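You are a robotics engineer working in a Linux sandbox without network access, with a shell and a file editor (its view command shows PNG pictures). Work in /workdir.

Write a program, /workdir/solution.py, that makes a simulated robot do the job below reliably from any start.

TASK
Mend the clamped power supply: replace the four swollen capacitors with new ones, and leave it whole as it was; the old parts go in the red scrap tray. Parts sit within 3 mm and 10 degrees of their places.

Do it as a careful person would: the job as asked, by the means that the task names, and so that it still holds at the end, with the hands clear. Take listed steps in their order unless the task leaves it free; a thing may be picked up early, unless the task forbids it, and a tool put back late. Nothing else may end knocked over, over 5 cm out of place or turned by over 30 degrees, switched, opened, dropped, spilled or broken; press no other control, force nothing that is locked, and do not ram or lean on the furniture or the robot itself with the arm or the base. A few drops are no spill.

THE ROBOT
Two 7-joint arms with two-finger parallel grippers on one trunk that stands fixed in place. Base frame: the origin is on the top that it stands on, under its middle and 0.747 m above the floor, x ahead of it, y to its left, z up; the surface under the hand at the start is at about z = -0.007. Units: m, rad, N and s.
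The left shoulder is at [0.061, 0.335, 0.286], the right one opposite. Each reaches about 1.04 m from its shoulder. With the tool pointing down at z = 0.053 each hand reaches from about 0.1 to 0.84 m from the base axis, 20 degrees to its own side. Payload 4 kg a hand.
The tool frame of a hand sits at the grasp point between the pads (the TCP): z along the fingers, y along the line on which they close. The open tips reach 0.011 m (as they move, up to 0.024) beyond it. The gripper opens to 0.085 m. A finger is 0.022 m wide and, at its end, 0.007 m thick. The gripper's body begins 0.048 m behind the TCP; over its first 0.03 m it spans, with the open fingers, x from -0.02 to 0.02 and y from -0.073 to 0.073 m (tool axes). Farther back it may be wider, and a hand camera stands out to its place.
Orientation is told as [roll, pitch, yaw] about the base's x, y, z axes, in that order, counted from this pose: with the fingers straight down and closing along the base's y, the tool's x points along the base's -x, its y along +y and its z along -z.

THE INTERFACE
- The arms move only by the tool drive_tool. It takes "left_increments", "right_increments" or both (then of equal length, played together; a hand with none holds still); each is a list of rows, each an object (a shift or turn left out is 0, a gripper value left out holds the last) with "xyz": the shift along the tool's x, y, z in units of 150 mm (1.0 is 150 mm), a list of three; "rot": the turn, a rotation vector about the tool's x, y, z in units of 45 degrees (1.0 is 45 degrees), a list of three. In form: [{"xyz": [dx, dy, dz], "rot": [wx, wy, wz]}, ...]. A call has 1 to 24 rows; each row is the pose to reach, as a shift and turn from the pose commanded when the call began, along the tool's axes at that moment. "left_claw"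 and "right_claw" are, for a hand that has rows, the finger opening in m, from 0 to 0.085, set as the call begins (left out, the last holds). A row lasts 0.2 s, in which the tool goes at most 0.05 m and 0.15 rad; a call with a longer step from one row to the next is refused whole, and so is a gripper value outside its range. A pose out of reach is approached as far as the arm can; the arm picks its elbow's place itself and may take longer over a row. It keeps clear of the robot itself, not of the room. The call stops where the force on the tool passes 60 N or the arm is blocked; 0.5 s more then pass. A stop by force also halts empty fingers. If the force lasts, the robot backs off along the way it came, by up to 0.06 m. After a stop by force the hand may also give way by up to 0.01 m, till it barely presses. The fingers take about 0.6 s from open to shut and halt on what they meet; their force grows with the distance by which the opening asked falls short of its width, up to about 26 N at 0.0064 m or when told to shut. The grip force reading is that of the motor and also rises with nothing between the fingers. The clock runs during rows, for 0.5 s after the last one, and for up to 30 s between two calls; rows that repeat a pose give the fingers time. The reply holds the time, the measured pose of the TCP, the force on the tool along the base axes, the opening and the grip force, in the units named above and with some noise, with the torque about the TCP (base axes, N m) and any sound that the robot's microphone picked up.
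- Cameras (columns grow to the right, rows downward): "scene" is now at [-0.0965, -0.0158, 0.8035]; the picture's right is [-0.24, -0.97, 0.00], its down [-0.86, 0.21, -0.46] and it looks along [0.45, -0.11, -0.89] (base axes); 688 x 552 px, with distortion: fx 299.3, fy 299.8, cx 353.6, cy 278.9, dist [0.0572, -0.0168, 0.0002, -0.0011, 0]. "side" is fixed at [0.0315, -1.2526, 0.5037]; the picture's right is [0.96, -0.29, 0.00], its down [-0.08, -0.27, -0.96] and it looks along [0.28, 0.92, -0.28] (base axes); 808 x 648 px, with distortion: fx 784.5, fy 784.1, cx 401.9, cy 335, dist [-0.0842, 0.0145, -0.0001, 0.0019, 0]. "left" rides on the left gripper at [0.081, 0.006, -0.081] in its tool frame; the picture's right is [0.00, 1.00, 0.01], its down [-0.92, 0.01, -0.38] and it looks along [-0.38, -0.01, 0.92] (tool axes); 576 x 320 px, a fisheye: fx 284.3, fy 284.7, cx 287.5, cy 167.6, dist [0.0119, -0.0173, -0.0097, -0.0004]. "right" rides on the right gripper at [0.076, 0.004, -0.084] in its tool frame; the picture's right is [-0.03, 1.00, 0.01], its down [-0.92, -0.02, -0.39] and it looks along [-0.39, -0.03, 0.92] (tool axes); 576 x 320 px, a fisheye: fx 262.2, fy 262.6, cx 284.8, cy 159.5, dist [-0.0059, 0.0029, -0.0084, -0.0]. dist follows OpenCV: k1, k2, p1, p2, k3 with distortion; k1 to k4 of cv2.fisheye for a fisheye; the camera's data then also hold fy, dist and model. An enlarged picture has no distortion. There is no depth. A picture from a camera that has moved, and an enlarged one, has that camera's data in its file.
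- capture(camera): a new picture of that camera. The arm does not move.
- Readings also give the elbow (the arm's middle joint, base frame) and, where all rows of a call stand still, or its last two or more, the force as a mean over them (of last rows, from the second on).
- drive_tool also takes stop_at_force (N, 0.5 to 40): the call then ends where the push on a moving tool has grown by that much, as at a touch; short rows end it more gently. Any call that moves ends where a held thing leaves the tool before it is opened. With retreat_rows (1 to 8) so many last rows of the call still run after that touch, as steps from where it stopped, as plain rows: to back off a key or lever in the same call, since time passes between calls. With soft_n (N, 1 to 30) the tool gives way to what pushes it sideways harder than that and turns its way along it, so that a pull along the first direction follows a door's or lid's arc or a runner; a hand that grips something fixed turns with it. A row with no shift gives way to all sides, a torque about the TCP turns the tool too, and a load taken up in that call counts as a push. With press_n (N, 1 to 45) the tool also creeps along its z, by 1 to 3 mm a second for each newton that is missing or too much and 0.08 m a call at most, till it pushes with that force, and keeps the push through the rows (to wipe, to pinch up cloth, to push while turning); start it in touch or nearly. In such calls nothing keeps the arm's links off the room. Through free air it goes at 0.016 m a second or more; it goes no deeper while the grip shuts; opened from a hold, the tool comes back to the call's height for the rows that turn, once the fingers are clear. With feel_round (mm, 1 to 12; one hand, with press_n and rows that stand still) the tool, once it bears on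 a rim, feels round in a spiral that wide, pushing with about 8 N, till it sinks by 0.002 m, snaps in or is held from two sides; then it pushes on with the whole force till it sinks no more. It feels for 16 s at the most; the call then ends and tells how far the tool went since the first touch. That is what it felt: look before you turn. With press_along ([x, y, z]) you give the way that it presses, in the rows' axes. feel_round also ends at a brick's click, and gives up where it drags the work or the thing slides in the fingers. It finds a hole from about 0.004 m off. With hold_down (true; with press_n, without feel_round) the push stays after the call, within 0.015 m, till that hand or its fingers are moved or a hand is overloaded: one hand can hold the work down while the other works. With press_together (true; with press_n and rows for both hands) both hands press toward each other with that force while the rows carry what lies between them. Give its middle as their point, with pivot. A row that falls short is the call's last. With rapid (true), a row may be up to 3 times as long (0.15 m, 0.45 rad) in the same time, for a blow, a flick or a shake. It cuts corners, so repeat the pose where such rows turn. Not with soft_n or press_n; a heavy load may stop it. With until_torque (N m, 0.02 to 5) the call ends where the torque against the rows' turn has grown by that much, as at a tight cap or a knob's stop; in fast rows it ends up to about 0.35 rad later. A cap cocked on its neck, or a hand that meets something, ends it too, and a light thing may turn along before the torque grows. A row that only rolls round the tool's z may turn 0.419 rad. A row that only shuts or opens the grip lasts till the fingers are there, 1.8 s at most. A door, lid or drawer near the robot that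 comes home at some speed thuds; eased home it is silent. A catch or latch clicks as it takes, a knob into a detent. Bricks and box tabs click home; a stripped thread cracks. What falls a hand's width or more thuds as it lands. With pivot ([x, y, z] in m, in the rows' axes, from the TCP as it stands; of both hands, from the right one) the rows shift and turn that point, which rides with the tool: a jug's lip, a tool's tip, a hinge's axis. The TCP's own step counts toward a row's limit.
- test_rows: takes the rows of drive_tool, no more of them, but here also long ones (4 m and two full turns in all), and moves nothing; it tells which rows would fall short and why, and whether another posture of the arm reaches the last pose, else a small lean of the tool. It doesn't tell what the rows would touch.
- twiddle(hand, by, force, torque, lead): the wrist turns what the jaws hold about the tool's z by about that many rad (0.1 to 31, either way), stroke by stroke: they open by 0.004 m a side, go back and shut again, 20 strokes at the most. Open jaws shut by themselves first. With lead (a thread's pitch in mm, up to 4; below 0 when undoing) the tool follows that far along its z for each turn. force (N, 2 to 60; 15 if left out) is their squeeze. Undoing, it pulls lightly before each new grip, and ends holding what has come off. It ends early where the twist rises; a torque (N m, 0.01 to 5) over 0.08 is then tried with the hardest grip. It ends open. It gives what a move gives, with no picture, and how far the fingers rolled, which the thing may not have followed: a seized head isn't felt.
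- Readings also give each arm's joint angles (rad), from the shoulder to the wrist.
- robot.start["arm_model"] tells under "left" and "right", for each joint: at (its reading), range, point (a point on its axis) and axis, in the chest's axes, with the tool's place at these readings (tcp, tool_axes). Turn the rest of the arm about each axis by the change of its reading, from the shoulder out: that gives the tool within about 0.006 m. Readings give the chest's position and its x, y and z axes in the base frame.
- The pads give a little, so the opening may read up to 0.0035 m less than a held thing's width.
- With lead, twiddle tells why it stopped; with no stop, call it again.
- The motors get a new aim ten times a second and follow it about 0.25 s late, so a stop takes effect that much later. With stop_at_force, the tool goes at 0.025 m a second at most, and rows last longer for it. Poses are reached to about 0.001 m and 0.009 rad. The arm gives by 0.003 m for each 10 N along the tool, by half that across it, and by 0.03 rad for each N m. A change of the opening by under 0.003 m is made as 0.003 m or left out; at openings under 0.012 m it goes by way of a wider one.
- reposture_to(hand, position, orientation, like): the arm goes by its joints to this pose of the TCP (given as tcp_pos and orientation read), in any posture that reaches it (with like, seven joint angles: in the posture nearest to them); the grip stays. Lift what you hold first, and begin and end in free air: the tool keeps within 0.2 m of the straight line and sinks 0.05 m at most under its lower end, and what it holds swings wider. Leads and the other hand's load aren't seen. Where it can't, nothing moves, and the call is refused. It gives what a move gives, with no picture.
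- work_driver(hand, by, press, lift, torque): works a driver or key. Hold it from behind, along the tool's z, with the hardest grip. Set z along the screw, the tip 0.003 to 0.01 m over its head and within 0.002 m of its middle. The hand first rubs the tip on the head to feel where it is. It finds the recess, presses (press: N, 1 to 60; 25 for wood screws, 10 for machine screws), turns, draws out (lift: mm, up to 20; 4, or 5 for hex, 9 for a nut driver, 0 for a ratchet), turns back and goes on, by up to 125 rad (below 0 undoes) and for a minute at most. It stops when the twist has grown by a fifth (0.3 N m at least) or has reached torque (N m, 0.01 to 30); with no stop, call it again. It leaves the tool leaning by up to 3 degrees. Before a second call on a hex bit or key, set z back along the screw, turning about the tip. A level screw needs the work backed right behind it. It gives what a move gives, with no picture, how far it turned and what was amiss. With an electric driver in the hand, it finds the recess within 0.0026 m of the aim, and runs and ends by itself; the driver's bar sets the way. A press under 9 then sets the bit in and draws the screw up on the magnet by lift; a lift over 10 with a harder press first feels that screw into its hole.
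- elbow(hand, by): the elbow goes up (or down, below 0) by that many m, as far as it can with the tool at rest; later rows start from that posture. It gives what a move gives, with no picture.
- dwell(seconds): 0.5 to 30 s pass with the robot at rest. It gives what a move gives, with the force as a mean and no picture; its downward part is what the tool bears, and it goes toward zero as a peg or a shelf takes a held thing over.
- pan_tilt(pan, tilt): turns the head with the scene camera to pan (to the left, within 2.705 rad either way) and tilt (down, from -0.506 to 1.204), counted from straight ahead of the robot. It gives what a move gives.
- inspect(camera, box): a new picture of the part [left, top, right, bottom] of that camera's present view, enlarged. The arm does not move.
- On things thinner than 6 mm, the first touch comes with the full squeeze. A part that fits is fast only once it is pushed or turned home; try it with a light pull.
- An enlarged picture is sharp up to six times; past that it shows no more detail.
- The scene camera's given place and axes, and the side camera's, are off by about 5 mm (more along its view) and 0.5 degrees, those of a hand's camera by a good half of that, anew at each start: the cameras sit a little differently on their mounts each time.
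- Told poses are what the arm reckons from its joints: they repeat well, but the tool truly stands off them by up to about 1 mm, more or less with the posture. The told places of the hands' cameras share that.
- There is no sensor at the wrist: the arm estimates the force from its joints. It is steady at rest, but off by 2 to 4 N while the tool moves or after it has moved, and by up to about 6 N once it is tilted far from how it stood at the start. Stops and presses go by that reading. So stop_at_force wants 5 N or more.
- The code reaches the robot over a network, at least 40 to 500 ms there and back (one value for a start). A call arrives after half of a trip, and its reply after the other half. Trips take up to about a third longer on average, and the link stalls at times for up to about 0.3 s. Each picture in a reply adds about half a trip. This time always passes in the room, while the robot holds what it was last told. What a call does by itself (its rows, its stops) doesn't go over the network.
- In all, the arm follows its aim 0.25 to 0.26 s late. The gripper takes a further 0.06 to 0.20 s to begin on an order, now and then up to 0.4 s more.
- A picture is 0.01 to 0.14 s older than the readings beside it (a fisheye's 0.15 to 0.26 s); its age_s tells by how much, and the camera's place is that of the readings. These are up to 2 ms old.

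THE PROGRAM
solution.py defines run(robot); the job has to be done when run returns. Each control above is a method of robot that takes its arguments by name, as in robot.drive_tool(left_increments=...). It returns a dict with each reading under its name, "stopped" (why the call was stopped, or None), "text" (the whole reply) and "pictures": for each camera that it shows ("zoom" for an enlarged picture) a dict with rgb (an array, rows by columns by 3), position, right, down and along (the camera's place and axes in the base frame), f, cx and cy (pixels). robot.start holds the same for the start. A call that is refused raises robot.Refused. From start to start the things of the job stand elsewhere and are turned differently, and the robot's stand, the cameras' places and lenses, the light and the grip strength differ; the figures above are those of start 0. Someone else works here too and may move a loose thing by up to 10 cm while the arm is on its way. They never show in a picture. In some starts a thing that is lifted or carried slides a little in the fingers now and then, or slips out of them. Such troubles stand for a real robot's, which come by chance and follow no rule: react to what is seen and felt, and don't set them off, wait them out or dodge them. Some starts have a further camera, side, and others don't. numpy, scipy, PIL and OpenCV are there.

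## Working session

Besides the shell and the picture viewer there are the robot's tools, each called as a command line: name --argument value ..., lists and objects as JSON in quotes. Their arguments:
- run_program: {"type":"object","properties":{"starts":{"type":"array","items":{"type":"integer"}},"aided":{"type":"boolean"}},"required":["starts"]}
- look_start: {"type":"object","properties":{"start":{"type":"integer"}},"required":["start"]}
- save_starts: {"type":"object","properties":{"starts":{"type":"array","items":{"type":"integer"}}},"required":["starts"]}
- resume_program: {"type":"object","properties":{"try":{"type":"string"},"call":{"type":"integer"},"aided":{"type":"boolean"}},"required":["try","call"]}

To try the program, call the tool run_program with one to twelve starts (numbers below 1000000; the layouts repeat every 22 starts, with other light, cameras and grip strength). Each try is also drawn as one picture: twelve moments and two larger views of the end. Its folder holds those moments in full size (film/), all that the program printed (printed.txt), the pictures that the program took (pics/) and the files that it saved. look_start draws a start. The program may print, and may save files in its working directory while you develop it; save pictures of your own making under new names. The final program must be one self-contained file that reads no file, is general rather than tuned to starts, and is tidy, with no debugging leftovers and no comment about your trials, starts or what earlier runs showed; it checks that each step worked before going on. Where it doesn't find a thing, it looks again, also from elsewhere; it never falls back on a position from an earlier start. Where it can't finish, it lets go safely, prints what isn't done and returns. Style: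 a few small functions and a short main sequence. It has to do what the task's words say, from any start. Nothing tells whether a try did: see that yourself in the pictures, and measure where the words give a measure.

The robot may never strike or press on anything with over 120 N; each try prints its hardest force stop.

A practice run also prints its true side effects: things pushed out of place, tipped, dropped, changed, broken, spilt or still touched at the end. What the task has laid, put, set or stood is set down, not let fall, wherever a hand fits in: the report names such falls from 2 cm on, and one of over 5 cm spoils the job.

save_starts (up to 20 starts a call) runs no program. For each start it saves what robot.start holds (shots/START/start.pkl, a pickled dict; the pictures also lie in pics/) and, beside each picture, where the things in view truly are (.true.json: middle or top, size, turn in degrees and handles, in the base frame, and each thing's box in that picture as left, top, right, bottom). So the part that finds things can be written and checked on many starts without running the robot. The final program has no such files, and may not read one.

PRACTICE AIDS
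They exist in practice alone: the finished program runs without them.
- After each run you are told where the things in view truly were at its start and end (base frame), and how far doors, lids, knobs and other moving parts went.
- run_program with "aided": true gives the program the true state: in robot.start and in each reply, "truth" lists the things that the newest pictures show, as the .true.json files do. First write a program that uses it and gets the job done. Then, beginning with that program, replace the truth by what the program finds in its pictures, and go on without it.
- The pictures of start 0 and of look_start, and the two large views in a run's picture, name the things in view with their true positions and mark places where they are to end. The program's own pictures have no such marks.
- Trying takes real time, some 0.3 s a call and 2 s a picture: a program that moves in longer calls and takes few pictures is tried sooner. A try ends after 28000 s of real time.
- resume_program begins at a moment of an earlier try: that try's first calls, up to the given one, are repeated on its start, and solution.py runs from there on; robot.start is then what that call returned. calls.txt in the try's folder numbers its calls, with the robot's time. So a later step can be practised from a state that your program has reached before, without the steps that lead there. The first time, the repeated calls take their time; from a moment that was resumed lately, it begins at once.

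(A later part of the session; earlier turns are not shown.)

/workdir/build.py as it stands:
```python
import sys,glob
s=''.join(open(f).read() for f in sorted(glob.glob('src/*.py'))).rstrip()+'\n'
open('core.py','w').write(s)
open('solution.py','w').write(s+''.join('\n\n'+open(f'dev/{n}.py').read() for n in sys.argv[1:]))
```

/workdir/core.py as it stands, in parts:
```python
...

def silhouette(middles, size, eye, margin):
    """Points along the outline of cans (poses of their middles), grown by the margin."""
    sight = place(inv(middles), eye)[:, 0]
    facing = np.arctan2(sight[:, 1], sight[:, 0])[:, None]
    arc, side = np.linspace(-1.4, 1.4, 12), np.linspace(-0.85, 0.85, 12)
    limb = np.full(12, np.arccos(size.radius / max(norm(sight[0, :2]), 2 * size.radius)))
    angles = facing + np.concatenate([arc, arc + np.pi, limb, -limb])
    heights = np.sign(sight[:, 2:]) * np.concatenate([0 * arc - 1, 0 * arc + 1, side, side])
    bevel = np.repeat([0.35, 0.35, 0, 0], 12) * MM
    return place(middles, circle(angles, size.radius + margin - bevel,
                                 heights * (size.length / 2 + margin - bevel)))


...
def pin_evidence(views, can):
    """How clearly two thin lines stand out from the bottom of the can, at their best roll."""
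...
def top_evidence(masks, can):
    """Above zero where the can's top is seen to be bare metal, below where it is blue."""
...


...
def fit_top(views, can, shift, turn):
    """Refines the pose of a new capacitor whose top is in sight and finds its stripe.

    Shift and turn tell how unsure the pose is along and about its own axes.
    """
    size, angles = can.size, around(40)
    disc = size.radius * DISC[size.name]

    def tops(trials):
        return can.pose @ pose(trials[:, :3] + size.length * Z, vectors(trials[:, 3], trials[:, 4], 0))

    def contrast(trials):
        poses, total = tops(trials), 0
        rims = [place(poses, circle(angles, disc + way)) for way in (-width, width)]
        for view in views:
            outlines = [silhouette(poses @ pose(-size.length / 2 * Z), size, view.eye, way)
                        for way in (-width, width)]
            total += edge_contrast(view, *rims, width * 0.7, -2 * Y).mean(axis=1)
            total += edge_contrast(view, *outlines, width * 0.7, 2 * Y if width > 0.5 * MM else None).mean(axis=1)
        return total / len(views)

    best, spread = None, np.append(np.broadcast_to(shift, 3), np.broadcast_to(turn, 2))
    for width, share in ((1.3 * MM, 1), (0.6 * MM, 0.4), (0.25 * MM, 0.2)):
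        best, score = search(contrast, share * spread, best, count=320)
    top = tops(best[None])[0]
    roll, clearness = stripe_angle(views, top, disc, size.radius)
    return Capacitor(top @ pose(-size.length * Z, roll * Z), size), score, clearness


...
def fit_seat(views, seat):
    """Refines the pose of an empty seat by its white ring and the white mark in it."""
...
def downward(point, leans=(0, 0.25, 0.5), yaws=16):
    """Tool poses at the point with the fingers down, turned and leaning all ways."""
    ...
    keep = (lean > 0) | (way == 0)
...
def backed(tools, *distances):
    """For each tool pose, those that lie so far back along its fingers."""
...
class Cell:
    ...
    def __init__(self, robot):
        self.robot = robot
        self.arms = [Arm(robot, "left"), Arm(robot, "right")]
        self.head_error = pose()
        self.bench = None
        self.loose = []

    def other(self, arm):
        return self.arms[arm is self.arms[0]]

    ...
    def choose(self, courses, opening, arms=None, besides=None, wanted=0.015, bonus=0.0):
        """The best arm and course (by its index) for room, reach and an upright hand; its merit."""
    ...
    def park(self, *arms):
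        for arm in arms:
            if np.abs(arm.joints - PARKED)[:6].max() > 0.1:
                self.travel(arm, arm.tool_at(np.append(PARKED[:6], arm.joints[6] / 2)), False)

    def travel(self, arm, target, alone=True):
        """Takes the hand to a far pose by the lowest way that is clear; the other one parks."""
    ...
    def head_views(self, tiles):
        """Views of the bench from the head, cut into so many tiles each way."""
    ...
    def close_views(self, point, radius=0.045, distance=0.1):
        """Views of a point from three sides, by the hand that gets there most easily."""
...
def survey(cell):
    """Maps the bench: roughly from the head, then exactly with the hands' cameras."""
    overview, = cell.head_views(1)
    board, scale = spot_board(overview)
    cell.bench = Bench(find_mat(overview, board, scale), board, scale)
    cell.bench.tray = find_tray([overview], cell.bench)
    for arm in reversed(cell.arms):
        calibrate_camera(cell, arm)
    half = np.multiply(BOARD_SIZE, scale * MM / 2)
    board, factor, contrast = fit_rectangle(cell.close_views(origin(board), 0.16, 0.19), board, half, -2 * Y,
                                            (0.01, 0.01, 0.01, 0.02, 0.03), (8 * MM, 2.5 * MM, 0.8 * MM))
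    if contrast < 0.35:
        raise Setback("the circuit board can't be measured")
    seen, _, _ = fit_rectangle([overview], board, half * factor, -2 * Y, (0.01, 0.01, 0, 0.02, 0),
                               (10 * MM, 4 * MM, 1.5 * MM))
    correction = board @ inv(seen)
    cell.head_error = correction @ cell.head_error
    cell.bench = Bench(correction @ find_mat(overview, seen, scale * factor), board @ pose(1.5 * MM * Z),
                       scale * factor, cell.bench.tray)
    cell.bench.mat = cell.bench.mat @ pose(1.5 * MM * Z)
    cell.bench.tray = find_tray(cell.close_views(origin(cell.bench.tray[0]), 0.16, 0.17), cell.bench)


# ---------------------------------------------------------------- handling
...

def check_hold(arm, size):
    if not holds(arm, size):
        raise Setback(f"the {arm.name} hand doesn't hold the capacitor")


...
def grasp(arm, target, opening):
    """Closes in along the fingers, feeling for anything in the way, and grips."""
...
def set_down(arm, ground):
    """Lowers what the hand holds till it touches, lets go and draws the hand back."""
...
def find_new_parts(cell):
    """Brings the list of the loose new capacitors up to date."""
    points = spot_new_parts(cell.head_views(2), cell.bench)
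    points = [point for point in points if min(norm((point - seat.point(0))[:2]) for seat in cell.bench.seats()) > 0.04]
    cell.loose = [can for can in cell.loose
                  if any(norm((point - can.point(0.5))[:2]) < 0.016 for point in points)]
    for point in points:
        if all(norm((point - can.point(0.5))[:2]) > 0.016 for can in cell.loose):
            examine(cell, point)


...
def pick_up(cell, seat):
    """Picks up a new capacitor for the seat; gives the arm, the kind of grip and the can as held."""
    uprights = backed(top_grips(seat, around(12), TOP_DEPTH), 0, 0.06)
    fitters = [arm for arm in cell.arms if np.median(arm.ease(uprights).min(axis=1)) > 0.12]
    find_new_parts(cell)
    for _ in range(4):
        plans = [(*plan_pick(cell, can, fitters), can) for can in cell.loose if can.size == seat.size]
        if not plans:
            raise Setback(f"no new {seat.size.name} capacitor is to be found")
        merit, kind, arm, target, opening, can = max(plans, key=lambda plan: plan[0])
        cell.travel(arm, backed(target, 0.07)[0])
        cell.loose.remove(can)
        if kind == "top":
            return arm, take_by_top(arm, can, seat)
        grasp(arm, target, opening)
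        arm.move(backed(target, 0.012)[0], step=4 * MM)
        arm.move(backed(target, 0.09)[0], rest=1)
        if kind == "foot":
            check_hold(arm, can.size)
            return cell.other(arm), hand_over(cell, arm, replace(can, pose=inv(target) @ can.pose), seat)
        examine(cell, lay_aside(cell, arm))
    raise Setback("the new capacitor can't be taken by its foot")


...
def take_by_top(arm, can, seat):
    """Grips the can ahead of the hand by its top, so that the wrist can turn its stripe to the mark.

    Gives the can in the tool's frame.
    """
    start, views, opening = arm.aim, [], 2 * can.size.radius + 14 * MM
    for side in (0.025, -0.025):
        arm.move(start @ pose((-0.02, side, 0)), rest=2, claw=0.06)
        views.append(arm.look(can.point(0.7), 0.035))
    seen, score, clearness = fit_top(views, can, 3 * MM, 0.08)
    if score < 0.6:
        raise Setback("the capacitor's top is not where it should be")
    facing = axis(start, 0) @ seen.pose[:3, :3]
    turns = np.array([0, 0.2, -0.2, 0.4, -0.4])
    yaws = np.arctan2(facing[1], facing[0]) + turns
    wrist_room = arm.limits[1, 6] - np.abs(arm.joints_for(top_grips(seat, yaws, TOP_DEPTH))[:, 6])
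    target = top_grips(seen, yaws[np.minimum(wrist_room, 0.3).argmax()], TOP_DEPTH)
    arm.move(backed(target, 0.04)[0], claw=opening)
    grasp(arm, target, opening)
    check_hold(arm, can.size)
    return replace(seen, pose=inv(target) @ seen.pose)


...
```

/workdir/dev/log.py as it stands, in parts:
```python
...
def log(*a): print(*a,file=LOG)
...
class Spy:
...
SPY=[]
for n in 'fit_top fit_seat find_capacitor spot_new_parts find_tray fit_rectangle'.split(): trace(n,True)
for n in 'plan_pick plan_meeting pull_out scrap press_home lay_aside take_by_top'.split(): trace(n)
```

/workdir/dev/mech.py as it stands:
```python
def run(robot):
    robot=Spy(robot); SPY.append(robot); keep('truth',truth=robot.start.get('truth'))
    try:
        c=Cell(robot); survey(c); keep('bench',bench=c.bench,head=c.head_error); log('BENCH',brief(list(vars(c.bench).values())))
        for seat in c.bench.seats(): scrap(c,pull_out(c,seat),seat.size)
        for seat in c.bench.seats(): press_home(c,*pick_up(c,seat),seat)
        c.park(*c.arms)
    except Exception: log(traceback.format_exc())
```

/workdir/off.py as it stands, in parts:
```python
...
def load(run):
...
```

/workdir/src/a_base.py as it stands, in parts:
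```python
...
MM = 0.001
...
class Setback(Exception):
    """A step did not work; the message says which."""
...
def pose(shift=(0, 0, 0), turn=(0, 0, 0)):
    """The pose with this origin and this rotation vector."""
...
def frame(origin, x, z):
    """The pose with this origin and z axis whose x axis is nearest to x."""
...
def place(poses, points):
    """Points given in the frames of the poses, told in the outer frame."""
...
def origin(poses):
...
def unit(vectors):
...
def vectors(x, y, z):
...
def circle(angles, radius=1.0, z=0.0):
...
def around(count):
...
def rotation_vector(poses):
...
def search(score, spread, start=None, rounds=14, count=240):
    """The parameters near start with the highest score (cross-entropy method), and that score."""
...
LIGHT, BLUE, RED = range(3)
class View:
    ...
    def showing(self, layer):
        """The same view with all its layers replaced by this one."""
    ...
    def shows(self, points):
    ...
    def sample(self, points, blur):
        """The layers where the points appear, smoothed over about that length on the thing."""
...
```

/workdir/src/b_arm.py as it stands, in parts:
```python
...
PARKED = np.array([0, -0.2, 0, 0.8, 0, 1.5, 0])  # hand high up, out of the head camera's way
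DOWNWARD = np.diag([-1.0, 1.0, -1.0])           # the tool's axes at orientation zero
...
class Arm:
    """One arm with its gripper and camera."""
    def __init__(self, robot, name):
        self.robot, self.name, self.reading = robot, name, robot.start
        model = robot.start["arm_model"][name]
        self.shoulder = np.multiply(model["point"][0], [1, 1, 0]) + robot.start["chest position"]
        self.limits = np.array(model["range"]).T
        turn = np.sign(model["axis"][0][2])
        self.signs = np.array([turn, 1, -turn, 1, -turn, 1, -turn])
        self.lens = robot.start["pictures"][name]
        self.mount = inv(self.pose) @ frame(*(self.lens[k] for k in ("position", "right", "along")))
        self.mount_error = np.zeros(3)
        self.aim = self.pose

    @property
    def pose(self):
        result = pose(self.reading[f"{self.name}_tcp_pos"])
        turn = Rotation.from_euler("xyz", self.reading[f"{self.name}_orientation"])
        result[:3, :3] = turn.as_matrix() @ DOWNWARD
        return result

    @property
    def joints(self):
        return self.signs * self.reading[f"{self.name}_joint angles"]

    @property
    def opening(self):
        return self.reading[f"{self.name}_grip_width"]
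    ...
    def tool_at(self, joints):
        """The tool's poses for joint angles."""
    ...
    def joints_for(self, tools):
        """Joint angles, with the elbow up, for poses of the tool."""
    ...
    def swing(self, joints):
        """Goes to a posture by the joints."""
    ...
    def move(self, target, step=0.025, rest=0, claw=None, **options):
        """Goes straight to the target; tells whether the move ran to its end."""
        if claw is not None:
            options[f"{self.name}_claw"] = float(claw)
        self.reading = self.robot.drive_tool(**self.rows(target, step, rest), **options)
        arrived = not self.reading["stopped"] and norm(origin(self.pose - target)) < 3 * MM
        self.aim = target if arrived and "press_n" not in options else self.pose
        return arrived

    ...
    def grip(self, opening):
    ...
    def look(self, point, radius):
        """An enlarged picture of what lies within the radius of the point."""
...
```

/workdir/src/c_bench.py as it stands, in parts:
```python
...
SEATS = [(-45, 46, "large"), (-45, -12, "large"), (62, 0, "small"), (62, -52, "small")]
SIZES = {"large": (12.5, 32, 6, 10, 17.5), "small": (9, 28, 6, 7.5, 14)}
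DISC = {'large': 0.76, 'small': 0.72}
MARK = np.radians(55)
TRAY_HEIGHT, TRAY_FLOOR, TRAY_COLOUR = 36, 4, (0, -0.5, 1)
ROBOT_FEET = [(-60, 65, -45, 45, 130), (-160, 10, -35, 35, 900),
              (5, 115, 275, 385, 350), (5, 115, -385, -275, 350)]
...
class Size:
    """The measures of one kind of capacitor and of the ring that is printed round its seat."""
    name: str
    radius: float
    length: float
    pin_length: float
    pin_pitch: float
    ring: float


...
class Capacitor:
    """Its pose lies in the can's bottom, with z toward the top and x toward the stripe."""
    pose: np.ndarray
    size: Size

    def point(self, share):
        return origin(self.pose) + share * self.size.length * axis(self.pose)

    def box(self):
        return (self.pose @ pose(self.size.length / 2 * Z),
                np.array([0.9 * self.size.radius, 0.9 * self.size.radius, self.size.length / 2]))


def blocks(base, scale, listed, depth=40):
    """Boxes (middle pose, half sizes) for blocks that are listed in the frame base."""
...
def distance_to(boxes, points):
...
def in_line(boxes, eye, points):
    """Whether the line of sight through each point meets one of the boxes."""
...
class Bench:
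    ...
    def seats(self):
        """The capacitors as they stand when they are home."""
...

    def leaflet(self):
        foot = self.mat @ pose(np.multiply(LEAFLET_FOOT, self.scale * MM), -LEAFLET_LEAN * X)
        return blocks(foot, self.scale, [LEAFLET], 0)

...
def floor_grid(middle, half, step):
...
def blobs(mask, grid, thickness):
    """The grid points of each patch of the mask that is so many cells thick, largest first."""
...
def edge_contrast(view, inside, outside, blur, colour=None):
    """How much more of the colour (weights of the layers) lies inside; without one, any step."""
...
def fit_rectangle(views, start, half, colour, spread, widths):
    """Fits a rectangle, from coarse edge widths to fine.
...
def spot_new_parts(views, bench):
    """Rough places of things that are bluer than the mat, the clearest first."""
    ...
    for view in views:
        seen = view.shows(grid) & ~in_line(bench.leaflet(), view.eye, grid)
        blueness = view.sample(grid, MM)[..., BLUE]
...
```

View /workdir/v/a.png

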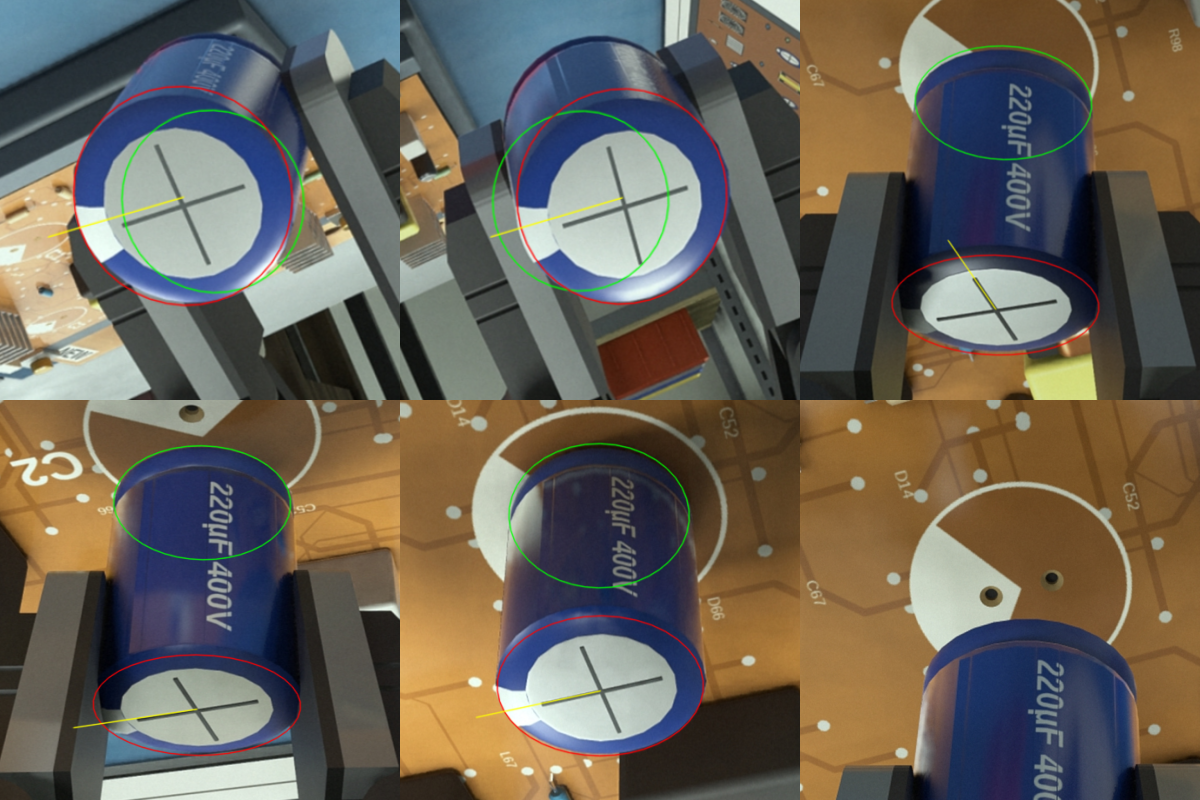

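```bash
cd /workdir && cat > t3.py <<'E'
from off import *; from core import *
class R: start=pickle.load(open('shots/4/start.pkl','rb'))
def T(p,o):
    t=pose(np.array(p)*MM); t[:3,:3]=Rotation.from_euler('xyz',o,degrees=True).as_matrix()@DOWNWARD; return t
def chk(h,a,b):
    A=Arm(R,h); q0=A.joints_for(a); q1=A.joints_for(b) if b is not None else np.append(PARKED[:6],q0[6]/2)
    P=origin(A.tool_at(np.linspace(q0,q1,30))); u=unit(P[-1]-P[0]); print(q0,q1,'dev',norm(np.cross(P-P[0],u),axis=1).max().round(3),norm(P-np.linspace(P[0],P[-1],30),axis=1).max().round(3),'sink',(min(P[0,2],P[-1,2])-P[:,2].min()).round(3))
chk('right',T([494.8,11.6,95.6],[0,0,-23]),None)
chk('left',T([484.1,-102.8,123.5],[0,5,-146]),frame(np.array([.4523,.0615,.1759]),np.array([-20,-48,85.]),np.array([-29,-80,-52.])))
chk('left',T([136.6,-185.5,125.5],[0,1,-171]),frame(np.array([.4523,.0615,.1759]),np.array([-20,-48,85.]),np.array([-29,-80,-52.])))
chk('left',T([335.2,-125.8,108.6],[-2,-20,-112]),None)
E
python t3.py; grep -h "repos" runs/011_start2[47]/log.txt | grep -B1 " 80[01]\.[0-9]\]" | cut -c1-70 | head -24
```

```text
[ 0.7  0.8  0.   1.4 -0.   1.  -2.1] [ 0.  -0.2  0.   0.8  0.   1.5 -1. ] dev 0.157 0.157 sink 0.0
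[-0.8  0.9  0.   1.2  0.1  1.1 -1.5] [-0.   0.8  0.   1.7 -1.   1.3  2.5] dev 0.06 0.066 sink 0.022
[-1.4  0.7  0.   1.5  0.   1.  -1.6] [-0.   0.8  0.   1.7 -1.   1.3  2.5] dev 0.037 0.037 sink 0.017
[-0.8  0.7  0.   1.7 -0.5  0.7 -1.7] [ 0.  -0.2  0.   0.8  0.   1.5 -0.8] dev 0.189 0.189 sink 0.0
#1 5 repos l [421. 330. 801.] [-59  14  98] F [-2.5 -2.2 -1.3] w 85.1 
#2 10 repos r [ 420.4 -330.   801.3] [ 58  15 -99] F [-1.5  4.3 -1.6] 
--
#17 29 repos r [582.9  30.6  93.5] [  0   0 -60] F [ 1.1 -0.2  1.7] w 
#24 39 repos r [ 420.7 -330.   800.8] [  49   40 -119] F [-1.9  3.5 -2
--
#48 77 repos l [279.2  13.8 131.2] [  0   0 120] F [-1.5 -1.8 -0.2] w 
#55 89 repos l [420.2 329.9 801.9] [   7   60 -172] F [-3.2 -1.3 -1.8]
--
#63 105 repos r [150.3  85.1 114.1] [-14  -3 -60] F [ 0.1 -0.7  0.4] w
#1 5 repos l [420.9 330.7 801.5] [-59  12  98] F [-0.8  0.2 -4.5] w 85
#2 9 repos r [ 420.9 -330.1  800.7] [ 59  15 -99] F [-1.3  0.5  0.8] w
--
#32 52 repos l [602.  -33.6  93. ] [ 0  0 60] F [ 0.6  0.3 -2. ] w 85.
#39 63 repos l [420.9 330.2 800.9] [-50  39 119] F [-1.  -0.9 -5.9] w 
```

```bash
cd /workdir && tail -3 runs/012_start38/calls.txt; cat > dev/x.py <<'E'
def run(robot):
    robot=Spy(robot); SPY.append(robot)
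    log([k for k in robot.start], list(robot.start['pictures']))
    try:
        st=dict(robot.start)
        if 'left' not in st['pictures']: st['pictures']=robot.capture(camera='left')['pictures']
        robot.start=st
        a=Arm(robot,'left'); q0=a.joints; q1=a.joints_for(frame(np.array([.4523,.0615,.1759]),np.array([-20,-48,85.]),np.array([-29,-80,-52.])))
        for t in (1,.5,.75,.9,1,0,.1,.25,0,.9,.8):
            try: a.swing(q0+t*(q1-q0)); log(t,a.joints)
            except Setback as e: log(t,'no')
    except Exception: log(traceback.format_exc())
E
python build.py log x
```

```text
127 228.5 s drive_tool
128 229.9 s drive_tool
129 231.5 s drive_tool
```

resume_program --try "012_start38" --call 129

```text
start 38: the program ran to its end; ended at 281 s after 12 calls; force stops 0; side effects: pb new1 is still touched; picture: runs/013_start38/film.png
truly, at the start (base frame, m): new capacitor middle [0.502, -0.089, 0.016], turned -68.0 degrees; new capacitor middle [0.307, -0.379, 0.011], turned -71.0 degrees; new capacitor middle [0.149, -0.226, 0.009], turned 27.0 degrees; new capacitor middle [0.205, -0.164, 0.013], turned -177.0 degrees; swollen capacitor middle [0.34, -0.076, 0.044], turned -90.0 degrees; swollen capacitor middle [0.398, -0.076, 0.044], turned -90.0 degrees; swollen capacitor middle [0.301, -0.183, 0.042], turned -90.0 degrees; swollen capacitor middle [0.352, -0.183, 0.042], turned -90.0 degrees; red scrap tray top [0.359, 0.242, 0.007], turned 94.0 degrees; clamped power supply middle [0.352, -0.121, 0.027], turned -90.0 degrees; blue job board middle [0.476, 0.02, 0.004], turned -90.0 degrees; capacitor leaflet middle [0.64, -0.029, 0.134], turned -90.0 degrees; red scrap tray middle [0.359, 0.242, 0.02], turned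 94.0 degrees
truly, at the end (base frame, m): new capacitor middle [0.424, 0.02, 0.137], turned 55.0 degrees; new capacitor middle [0.307, -0.379, 0.011], turned -71.0 degrees; new capacitor middle [0.149, -0.226, 0.009], turned 27.0 degrees; new capacitor middle [0.204, -0.164, 0.013], turned -178.0 degrees; swollen capacitor middle [0.378, 0.215, 0.026], turned -36.0 degrees; swollen capacitor middle [0.325, 0.224, 0.026], turned -83.0 degrees; swollen capacitor middle [0.307, 0.269, 0.016], turned -91.0 degrees; swollen capacitor middle [0.371, 0.271, 0.016], turned 56.0 degrees; red scrap tray top [0.359, 0.242, 0.007], turned 94.0 degrees; blue job board middle [0.476, 0.02, 0.004], turned -90.0 degrees; clamped power supply middle [0.352, -0.121, 0.027], turned -90.0 degrees; capacitor leaflet middle [0.64, -0.029, 0.134], turned -90.0 degrees; red scrap tray middle [0.359, 0.242, 0.02], turned 94.0 degrees
```

```bash
cd /workdir && cut -c1-200 $(ls -dt runs/* | head -1)/log.txt
```

```text
['stopped', 'text', 'time', 'left_tcp_pos', 'left_orientation', 'left_wrist_force', 'left_moment', 'left_grip_width', 'left_grip_force', 'left_joint angles', 'left_elbow', 'right_tcp_pos', 'right_orie
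REFUSED reposture_to it found no way there; nothing moved
1 no
#2 238 repos l [431.2  13.9 108.4] [ 28  -8 136] F [ 1.5 -1.2  1. ] w 24.7 q3 -0.01   
0.5 [-0.4  0.8 -0.   1.4 -0.4  1.2  0.5]
#3 242 repos l [427.8  37.6 136.2] [ 38  26 111] F [-0.4 -0.8 -0.3] w 24.7 q3 -0.04   
0.75 [-0.2  0.8 -0.   1.6 -0.7  1.3  1.5]
#4 245 repos l [438.9  50.7 159.5] [24 49 93] F [-0.4 -1.1 -0.3] w 24.7 q3 -0.05   
0.9 [-0.1  0.8 -0.   1.7 -0.9  1.3  2.1]
#5 247 repos l [452.2  61.5 176.2] [-2 59 67] F [-0.8 -1.2  0.5] w 24.7 q3 -0.04   
1 [-0.   0.8 -0.   1.7 -1.   1.3  2.5]
REFUSED reposture_to it found no way there; nothing moved
0 no
#6 260 repos l [475.  -69.2 111.8] [  -3   -2 -162] F [-1.2  0.4  0.2] w 24.7 q3 0.03   
0.1 [-0.8  0.8  0.   1.2 -0.   1.1 -1.1]
#7 263 repos l [456.9 -28.7 102.4] [  4 -12 175] F [ 0.4 -0.6  0.7] w 24.7 q3 0.01   
0.25 [-0.6  0.8  0.   1.3 -0.2  1.2 -0.5]
#8 266 repos l [ 484.5 -102.9  123.7] [   0    5 -146] F [-1.   1.1  0.3] w 24.7 q3 0.04   
0 [-0.9  0.9  0.   1.1  0.1  1.1 -1.4]
#9 279 repos l [438.9  50.2 159. ] [24 49 93] F [-0.5  0.2  0.9] w 24.7 q3 -0.04   
0.9 [-0.1  0.8 -0.   1.7 -0.9  1.3  2.1]
#10 281 repos l [429.2  41.6 142.7] [ 35  34 106] F [ 0.2 -0.4  0.4] w 24.7 q3 0.01   
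0.8 [-0.2  0.8  0.   1.6 -0.8  1.3  1.7]
```

```bash
cd /workdir && cat > ed.py <<'E'
import re
def sub(f,a,b):
    f=f'/workdir/src/{f}.py' if '/' not in f else f; s=open(f).read(); assert s.count(a)==1,(f,s.count(a),a[:60]); open(f,'w').write(s.replace(a,b))
def func(f,name,new):
    """replace a top-level function or a method"""
    f=f'/workdir/src/{f}.py'; s=open(f).read(); m=re.search(rf'^( *)def {name}\(',s,re.M); ind=len(m[1])
    e=re.compile(rf'\n\n+(?= {{0,{ind}}}\S|\Z)').search(s,m.end())
    new=new.strip('\n')
    open(f,'w').write(s[:m.start()]+new+s[e.start():] if new else s[:m.start()]+s[e.end():])
E
python - <<'E'
from ed import *
func('b_arm','swing','''
    def swing(self, joints, halvings=2):
        """Goes to a posture by the joints, in halves where the whole way is refused."""
        target = self.tool_at(joints)
        angles = Rotation.from_matrix(target[:3, :3] @ DOWNWARD).as_euler("xyz")
        try:
            self.reading = self.robot.reposture_to(
                hand=self.name, position=origin(target).tolist(), orientation=angles.tolist(),
                like=(self.signs * joints).tolist())
        except self.robot.Refused as refusal:
            if not halvings:
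                raise Setback(f"the {self.name} arm can't get there ({refusal})") from refusal
            for stop in ((self.joints + joints) / 2, joints):
                self.swing(stop, halvings - 1)
        self.aim = self.pose if self.reading["stopped"] else target
        if self.reading["stopped"]:
            raise Setback(f"the {self.name} arm was stopped on its way ({self.reading['stopped']})")
''')
sub('e_cell',"np.append(PARKED[:6], arm.joints[6] / 2)","np.append(PARKED[:6], np.clip(arm.joints[6], -0.3, 0.3))")
func('d_parts','silhouette','''
def silhouette(middles, size, eye, margin, bevels=(0.5 * MM, 0.5 * MM)):
    """Points on the outline of cans (poses of their middles), grown by the margin.

    They come twelve each for the far end, the near end and the two sides.
    """
    sight = place(inv(middles), eye)[:, 0]
    facing = np.arctan2(sight[:, 1], sight[:, 0])[:, None]
    arc, side = np.linspace(-1.4, 1.4, 12), np.linspace(-0.85, 0.85, 12)
    limb = np.full(12, np.arccos(size.radius / max(norm(sight[0, :2]), 2 * size.radius)))
    angles = facing + np.concatenate([arc, arc + np.pi, limb, -limb])
    heights = np.sign(sight[:, 2:]) * np.concatenate([0 * arc - 1, 0 * arc + 1, side, side])
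    grown = margin - np.repeat([*bevels, 0, 0], 12)
    return place(middles, circle(angles, size.radius + grown, heights * (size.length / 2 + grown)))
''')
func('d_parts','fit_can','''
def dark_mask(view, point):
    """A view whose layers all tell where the dark brown of an old capacitor's sleeve is."""
    near = view.sample(floor_grid(point, 0.016, MM), 0.5 * MM).reshape(-1, 3)
    sleeve = np.median(near[np.argsort(near[:, LIGHT] + np.abs(near[:, BLUE] + 0.1))[:150]], axis=0)
    difference = norm((cv2.GaussianBlur(view.layers, (0, 0), 1) - sleeve) * [0.7, 1, 1], axis=-1)
    return view.showing(np.clip((0.4 - difference) / 0.15, 0, 1))


def fit_can(views, masks, starts, size, stages=CAN_STAGES):
    """The best pose for the middle of a can of this size, from several starts, and its score."""
    def middles(trials):
        return start @ pose(trials[:, :3], vectors(trials[:, 3], trials[:, 4], 0))

    def contrast(trials):
        total, poses = 0, middles(trials)
        for view, mask in zip(views, masks):
            core, inside, outside, beyond = (silhouette(poses, size, view.eye, margin) for margin in
                                             (-2.5 * MM - width / 2, -width, width, width + 0.7 * MM))
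            sleeve = 0.5 * mask.sample(core, width * 0.7) - mask.sample(beyond, width * 0.7)
            total += sleeve[..., 0] + weight * edge_contrast(view, inside, outside, width * 0.7)
        return total.mean(axis=1) / len(views)

    for width, weight, shift, turn, kept in stages:
        fits = []
        for start in starts:
            best, score = search(contrast, [shift] * 3 + [turn] * 2, rounds=10, count=160)
            fits.append((middles(best[None])[0], score))
        fits.sort(key=lambda fit: -fit[1])
        starts = [middle for middle, _ in fits[:kept]]
    return fits[0]
''')
sub('d_parts',"def silhouette","""# edge width, weight of the edges, spread in place and in turn, number of fits kept
CAN_STAGES = [(2.5 * MM, 0.3, 5 * MM, 0.4, 3), (MM, 1, 1.5 * MM, 0.15, 2), (0.4 * MM, 2, 0.5 * MM, 0.04, 1)]


def silhouette""")
func('d_parts','find_capacitor','''
def find_capacitor(views, point, sizes, old):
    """The capacitor, new or old, that lies or stands near the point, or None."""
    masks = [(dark_mask if old else sleeve_mask)(view, point) for view in views]
    starts = [frame(point, (1, 2, 3), way) for way in (X, Y, Z, X + Y, X - Y)]
    middle, score, size = max(((*fit_can(views, masks, starts, size), size) for size in sizes),
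                              key=lambda fit: fit[1])
    ends = [Capacitor(middle @ pose(turn=turn * X) @ pose(-size.length / 2 * Z), size, old)
            for turn in (0, np.pi)]
    can = max(ends, key=lambda end: pin_evidence(views, end) + top_evidence(masks, end))
    return can if score > 1.2 else None


def drift(view, can):
    """How far, along the ground, the can lies from where it was measured; None if it is gone."""
    mask = (dark_mask if can.old else sleeve_mask)(view, can.point(0.5))
    stages = [(width, weight, shift, 0.01, 1) for width, weight, shift, *_ in CAN_STAGES[1:]]
    middle, score = fit_can([view], [mask], [can.box()[0]], can.size, stages)
    sight, offset = origin(middle) - view.eye, origin(middle) - can.point(0.5)
    offset -= sight * offset[2] / sight[2]
    return offset if score > 1.1 and norm(offset) < 4.5 * MM else None
''')
sub('c_bench',"    size: Size\n","    size: Size\n    old: bool = False\n")
func('d_parts','fit_top','''
def fit_top(views, can, shift, tilt):
    """Refines the pose of a new capacitor whose top is in sight; also gives the fit's score.

    Shift and tilt tell how unsure the pose is.  Its x turns to the nearest arm of the top's cross.
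    """
    size, angles = can.size, around(40)
    weights = np.repeat([0.5, 0.15, 0.175, 0.175], 12) / 12

    def cans(trials):
        tops = can.pose @ pose(trials[:, :3] + size.length * Z, vectors(trials[:, 3], trials[:, 4], 0))
        return tops @ pose(-size.length * Z)

    def contrast(trials):
        poses, total = cans(trials), 0
        rims = [place(poses, circle(angles, size.disc + way, size.length)) for way in (-width, width)]
        for view in views:
            outlines = [silhouette(poses @ pose(size.length / 2 * Z), size, view.eye, way, (0.3 * MM, 0.7 * MM))
                        for way in (-width, width)]
            total += edge_contrast(view, *rims, width * 0.7, (0.5, -1, 0)).mean(axis=1)
            total += edge_contrast(view, *outlines, width * 0.7, (-0.5, 2, 0)) @ weights
        return total / len(views) - 0.01 * norm(trials[:, 3:] / tilt, axis=1) ** 2

    best = None
    for width, share in ((1.3 * MM, 1), (0.6 * MM, 0.4), (0.25 * MM, 0.2)):
        best, score = search(contrast, share * np.repeat([shift, tilt], [3, 2]), best, count=320)
    upright = cans(best[None])[0]
    turned = upright @ pose(turn=around(720)[:, None] * Z)
    line, *beside = (place(turned, vectors(np.linspace(0.2, 0.75, 10) * size.disc, side * 0.8 * MM, size.length))
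                     for side in (0, 1, -1))
    cross = sum(edge_contrast(view, side, line, 0.3 * MM, X).mean(axis=1) for view in views for side in beside)
    return Capacitor(turned[270 + np.roll(cross, 90).reshape(4, -1).sum(axis=0).argmax()], size), score
''')
func('d_parts','stripe_angle','''
def find_stripe(views, can):
    """The can turned to that arm of its cross which points at the stripe, and how clear that is."""
    size, turned = can.size, can.pose @ pose(turn=around(4)[:, None] * Z)
    rim = size.disc + np.linspace(0.2, 0.7, 4) * (size.radius - size.disc)
    band, sleeve = (np.array([place(turned, circle(side * angle, rim, size.length - 0.3 * MM))
                              for side in (1, -1)]) for angle in (0.16, 0.46))
    paler = np.mean([edge_contrast(view, band, sleeve, 0.2 * MM, (0.4, -1, 0)).mean(axis=2).min(axis=0)
                     for view in views], axis=0)
    second, first = np.argsort(paler)[-2:]
    return replace(can, pose=turned[first]), paler[first] - paler[second]
''')
sub('c_bench','''SIZES = {"large": (12.5, 32, 6, 10, 17.5), "small": (9, 28, 6, 7.5, 14)}
DISC = {'large': 0.76, 'small': 0.72}''','''SIZES = {"large": (12.5, 32, 9, 6, 10, 17.5), "small": (9, 28, 6.5, 6, 7.5, 14)}''')
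sub('c_bench',"    length: float\n    pin_length","    length: float\n    disc: float\n    pin_length")
sub('c_bench',"seen = view.shows(grid) & ~in_line(bench.leaflet(), view.eye, grid)","seen = view.shows(grid) & ~in_line(bench.leaflet() + bench.seat_boxes(), view.eye, grid)")
sub('c_bench',"    def leaflet(self):",'''    def seat_boxes(self):
        return [(middle, half + 5 * MM) for middle, half in map(Capacitor.box, self.seats())]

    def leaflet(self):''')
open('src/c_bench.py','a').write('''def spot_changes(before, after, bench):
    """Rough places, away from the seats and the tray, where something small has come or gone."""
    grid = floor_grid((0.42, 0, origin(bench.mat)[2] + 0.01), 0.68, 2 * MM)
    rim, half = bench.tray
    ignored = bench.leaflet() + bench.seat_boxes() + blocks(pose(), 1, ROBOT_FEET[1:]) + [(rim, np.append(half, MM))]
    changed = np.zeros(grid.shape[:2], bool)
    for earlier, later in zip(before, after):
        change = later.sample(grid, 2 * MM) - earlier.sample(grid, 2 * MM)
        change = norm(change - cv2.blur(change, (35, 35)), axis=-1)
        changed |= (change > 0.17) & later.shows(grid) & ~in_line(ignored, later.eye, grid)
    changed = cv2.morphologyEx(np.uint8(changed), cv2.MORPH_CLOSE, np.ones((4, 4)))
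    return [patch.mean(axis=0) for patch in blobs(changed, grid, 4) if 20 < len(patch) < 900]


''')
sub('e_cell',"        self.loose = []\n","        self.loose = []\n        self.first_views = []\n        self.scrap_area = 0.0\n")
sub('e_cell',"0.16, 0.17), cell.bench)\n","0.16, 0.17), cell.bench)\n    cell.first_views = cell.head_views(2)\n")
func('f_work','scrap','''
def look_in_tray(cell, arm):
    """Brings the hand over the tray; gives the freest spot of its floor and the area that is taken."""
    for _ in range(4):
        rim, half = cell.bench.tray
        tools = downward(origin(rim))
        courses = np.stack([tools @ pose((-0.03, 0, -0.12)), pose(0.03 * Z) @ tools], axis=1)
        cell.travel(arm, courses[cell.choose(courses, arm.opening, [arm])[1], 0])
        arm.move(arm.aim)
        view = arm.look(origin(rim), 0.16)
        seen, _, contrast = fit_rectangle([view], rim, half, TRAY_COLOUR, (0.04, 0.04, 0, 0.2, 0),
                                          (25 * MM, 8 * MM, 2 * MM))
        cell.bench.tray = seen, half
        if contrast > 0.3 and norm(origin(seen - rim)) < 0.02:
            break
    else:
        raise Setback("the scrap tray is not to be found")
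    floor = place(seen, floor_grid((TRAY_FLOOR + 10 - TRAY_HEIGHT) * MM * Z, half[0], MM))
    inside = distance_to([(seen, np.append(half, 1))], floor) < -7 * MM
    redness = view.sample(floor, MM)[..., RED]
    free = inside & (redness > 0.65 * np.percentile(redness[inside], 60))
    room = np.minimum(cv2.distanceTransform(np.uint8(free), cv2.DIST_L2, 5), 32)
    return floor.reshape(-1, 3)[room.argmax()], np.sum(inside & ~free) * MM ** 2


def check_scrapped(cell, arm, size):
    _, area = look_in_tray(cell, arm)
    if area < cell.scrap_area + size.radius ** 2:
        raise Setback("the old capacitor is not in the tray")
    cell.scrap_area = area


def scrap(cell, arm, size):
    """Sets the old capacitor in the hand down on a free part of the tray's floor."""
    spot, _ = look_in_tray(cell, arm)
    arm.shift((spot - place(arm.aim, 0.04 * Z)[0]) * [1, 1, 0] - 0.03 * Z)
    check_hold(arm)
    set_down(arm, spot[2] - 0.01)
    check_scrapped(cell, arm, size)
''')
func('f_work','holds','')
func('f_work','check_hold','''
def check_hold(arm, size=None):
    if not arm.holding or size and abs(arm.opening - 2 * size.radius + MM) > 3.5 * MM:
        raise Setback(f"the {arm.name} hand doesn't hold the capacitor")
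''')
sub('b_arm','''    @property
    def force(self):
        return np.array(self.reading[f"{self.name}_wrist_force"])
''','''    @property
    def holding(self):
        return self.claw == 0 and self.opening > 8 * MM
''')
sub('b_arm',"        self.aim = self.pose\n\n","        self.aim, self.claw = self.pose, self.opening\n\n")
sub('b_arm','''_claw"] = float(claw)''','''_claw"] = self.claw = float(claw)''')
sub('f_work','''    points = [point for point in points if min(norm((point - seat.point(0))[:2]) for seat in cell.bench.seats()) > 0.04]\n''','')
func('f_work','examine','''
def examine(cell, point, old=False):
    can = find_capacitor(cell.close_views(point), point, [cell.bench.size(name) for name in SIZES], old)
    if can:
        cell.loose = [known for known in cell.loose if norm(known.point(0.5) - can.point(0.5)) > 0.012] + [can]
    return can


def approach(cell, arm, can, target):
    """Brings the hand over the can and looks whether it still lies there; gives the corrected target."""
    cell.travel(arm, backed(target, 0.07)[0])
    arm.grip(0.06)
    cell.loose.remove(can)
    offset = drift(arm.look(can.point(0.5), 0.04), can)
    if offset is None:
        raise Setback("the capacitor no longer lies where it did")
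    return pose(offset) @ target


def lift(arm, target, opening):
    grasp(arm, target, opening)
    arm.move(backed(target, 0.012)[0], step=4 * MM)
    arm.move(backed(target, 0.09)[0], rest=1)
    check_hold(arm)
''')
sub('f_work','''        cell.travel(arm, backed(target, 0.07)[0])
        cell.loose.remove(can)
        if kind == "top":
            return arm, take_by_top(arm, can, seat)
        grasp(arm, target, opening)
        arm.move(backed(target, 0.012)[0], step=4 * MM)
        arm.move(backed(target, 0.09)[0], rest=1)
''','''        target = approach(cell, arm, can, target)
        if kind == "top":
            held = take_by_top(arm, can, seat)
            arm.move(backed(arm.aim, 0.09)[0], step=0.01)
            return arm, held
        lift(arm, target, opening)
''')
sub('f_work','''    seen, score, clearness = fit_top(views, can, 3 * MM, 0.08)
    if score < 0.6:
        raise Setback("the capacitor's top is not where it should be")
''','''    seen, score = fit_top(views, can, 3 * MM, 0.08)
    seen, clearness = find_stripe(views, seen)
    if score < 0.6 or clearness < 0.1:
        raise Setback("the capacitor's top and stripe are not to be seen")
''')
func('f_work','press_home','''
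def measure_held(arm, held):
    """The can in the tool's frame, as the hand's camera shows it now."""
    check_hold(arm, held.size)
    can = replace(held, pose=arm.pose @ held.pose)
    can, score = fit_top([arm.look(can.point(0.5), 0.03)], can, 2 * MM, 0.1)
    if score < 0.6:
        raise Setback("the capacitor sits askew in the fingers")
    return replace(can, pose=inv(arm.pose) @ can.pose)


def measure_seat(cell, arm, held, seat):
    """Brings the can over the seat and gives the seat as the hand's camera shows it."""
    hover, views = pose(0.06 * Z) @ seat.pose @ inv(held.pose), []
    cell.travel(arm, hover)
    for side in (0.03, -0.03):
        arm.move(hover @ pose((-0.005, side, 0)), rest=2)
        views.append(arm.look(origin(seat.pose), 0.03))
    seen, contrast = fit_seat(views, seat)
    if contrast < 0.2:
        raise Setback("the empty seat is not to be seen")
    return seen


def press_home(arm, held, seat):
    """Sets the can's pins into the seat's holes, stripe to the mark, and presses till it snaps in."""
    for _ in range(3):
        for height in (0.035, 0.012):
            arm.move(pose(height * Z) @ seat.pose @ inv(held.pose), step=0.012, rest=2)
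            held = measure_held(arm, held)
        home = seat.pose @ inv(held.pose)
        arm.move(pose(9 * MM * Z) @ home, step=3 * MM, rest=1)
        arm.shift(origin(home - arm.pose) * [1, 1, 0], rest=1)
        arm.shift(-0.011 * Z, step=MM, stop_at_force=6)
        if "snap" not in arm.heard:
            arm.move(arm.aim, rest=4, press_n=40, feel_round=3, press_along=(-arm.aim[2, :3]).tolist())
        if "snap" in arm.heard:
            arm.grip(2 * seat.size.radius + 12 * MM)
            arm.move(backed(arm.aim, 0.06)[0], step=0.012)
            return
        arm.shift(0.012 * Z, step=3 * MM)
    raise Setback("the capacitor doesn't snap into its seat")


def check_seated(arm, seat):
    start, views = arm.aim, []
    for side in (0.025, -0.025):
        arm.move(start @ pose((-0.02, side, 0)), rest=2, claw=0.06)
        views.append(arm.look(seat.point(0.7), 0.035))
    can, score = fit_top(views, seat, 1.5 * MM, 0.05)
    can, _ = find_stripe(views, can)
    error = inv(seat.pose) @ can.pose
    if score < 0.6 or norm(origin(error)) > 3 * MM or norm(rotation_vector(error)) > np.radians(10):
        raise Setback("the new capacitor doesn't sit as it should")
''')
sub('b_arm','''    @property
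    def holding(self):''','''    @property
    def heard(self):
        return str(self.reading.get("heard"))

    @property
    def holding(self):''')
sub('dev/log.py',"'fit_top fit_seat","'fit_top find_stripe drift spot_changes fit_seat")
sub('dev/log.py',"lay_aside take_by_top'","lay_aside take_by_top look_in_tray'")
sub('dev/mech.py',"        for seat in c.bench.seats(): press_home(c,*pick_up(c,seat),seat)\n","""        for seat in c.bench.seats():
          for _ in range(2):
            try:
                arm,held=pick_up(c,seat); seen=measure_seat(c,arm,held,seat); press_home(arm,held,seen)
                try: check_seated(arm,seen)
                except Setback as e: log('SETBACK',e)
                break
            except Setback as e:
                log('SETBACK',e)
                if any(a.holding for a in c.arms): raise
""")
E
python build.py log mech; cat > rep.py <<'E'
import sys,glob,re
for d in sorted(glob.glob(f'runs/{sys.argv[1]}*')):
    L=open(d+'/log.txt').read().splitlines(); ev=[]; n=''
    for l in L:
        if l.startswith('#'): n=l.split()[0]
        m=re.search(r"'heard': '([^']*)'",l)
        if m: ev.append(m[1]+('' if m[1] in('pop','snap') else n))
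        if 'held thing left' in l: ev.append('LOST'+n)
        elif 'stopped' in l and not re.search('changed by as much|it sank|SETBACK|Setback',l): ev.append('STOP'+n+l[l.index('stopped')+26:][:50])
        if l.startswith(('SETBACK','PRINT')) or re.match(r'\S*(Error|Setback)',l): ev.append(f'[{n} {l[:110]}]')
        if l.startswith('>> lay_aside'): ev.append('aside'+n)
        if l.startswith('REFUSED'): ev.append('ref'+n)
    print(d[5:],' '.join(ev))
E
```

```text
(no output)
```

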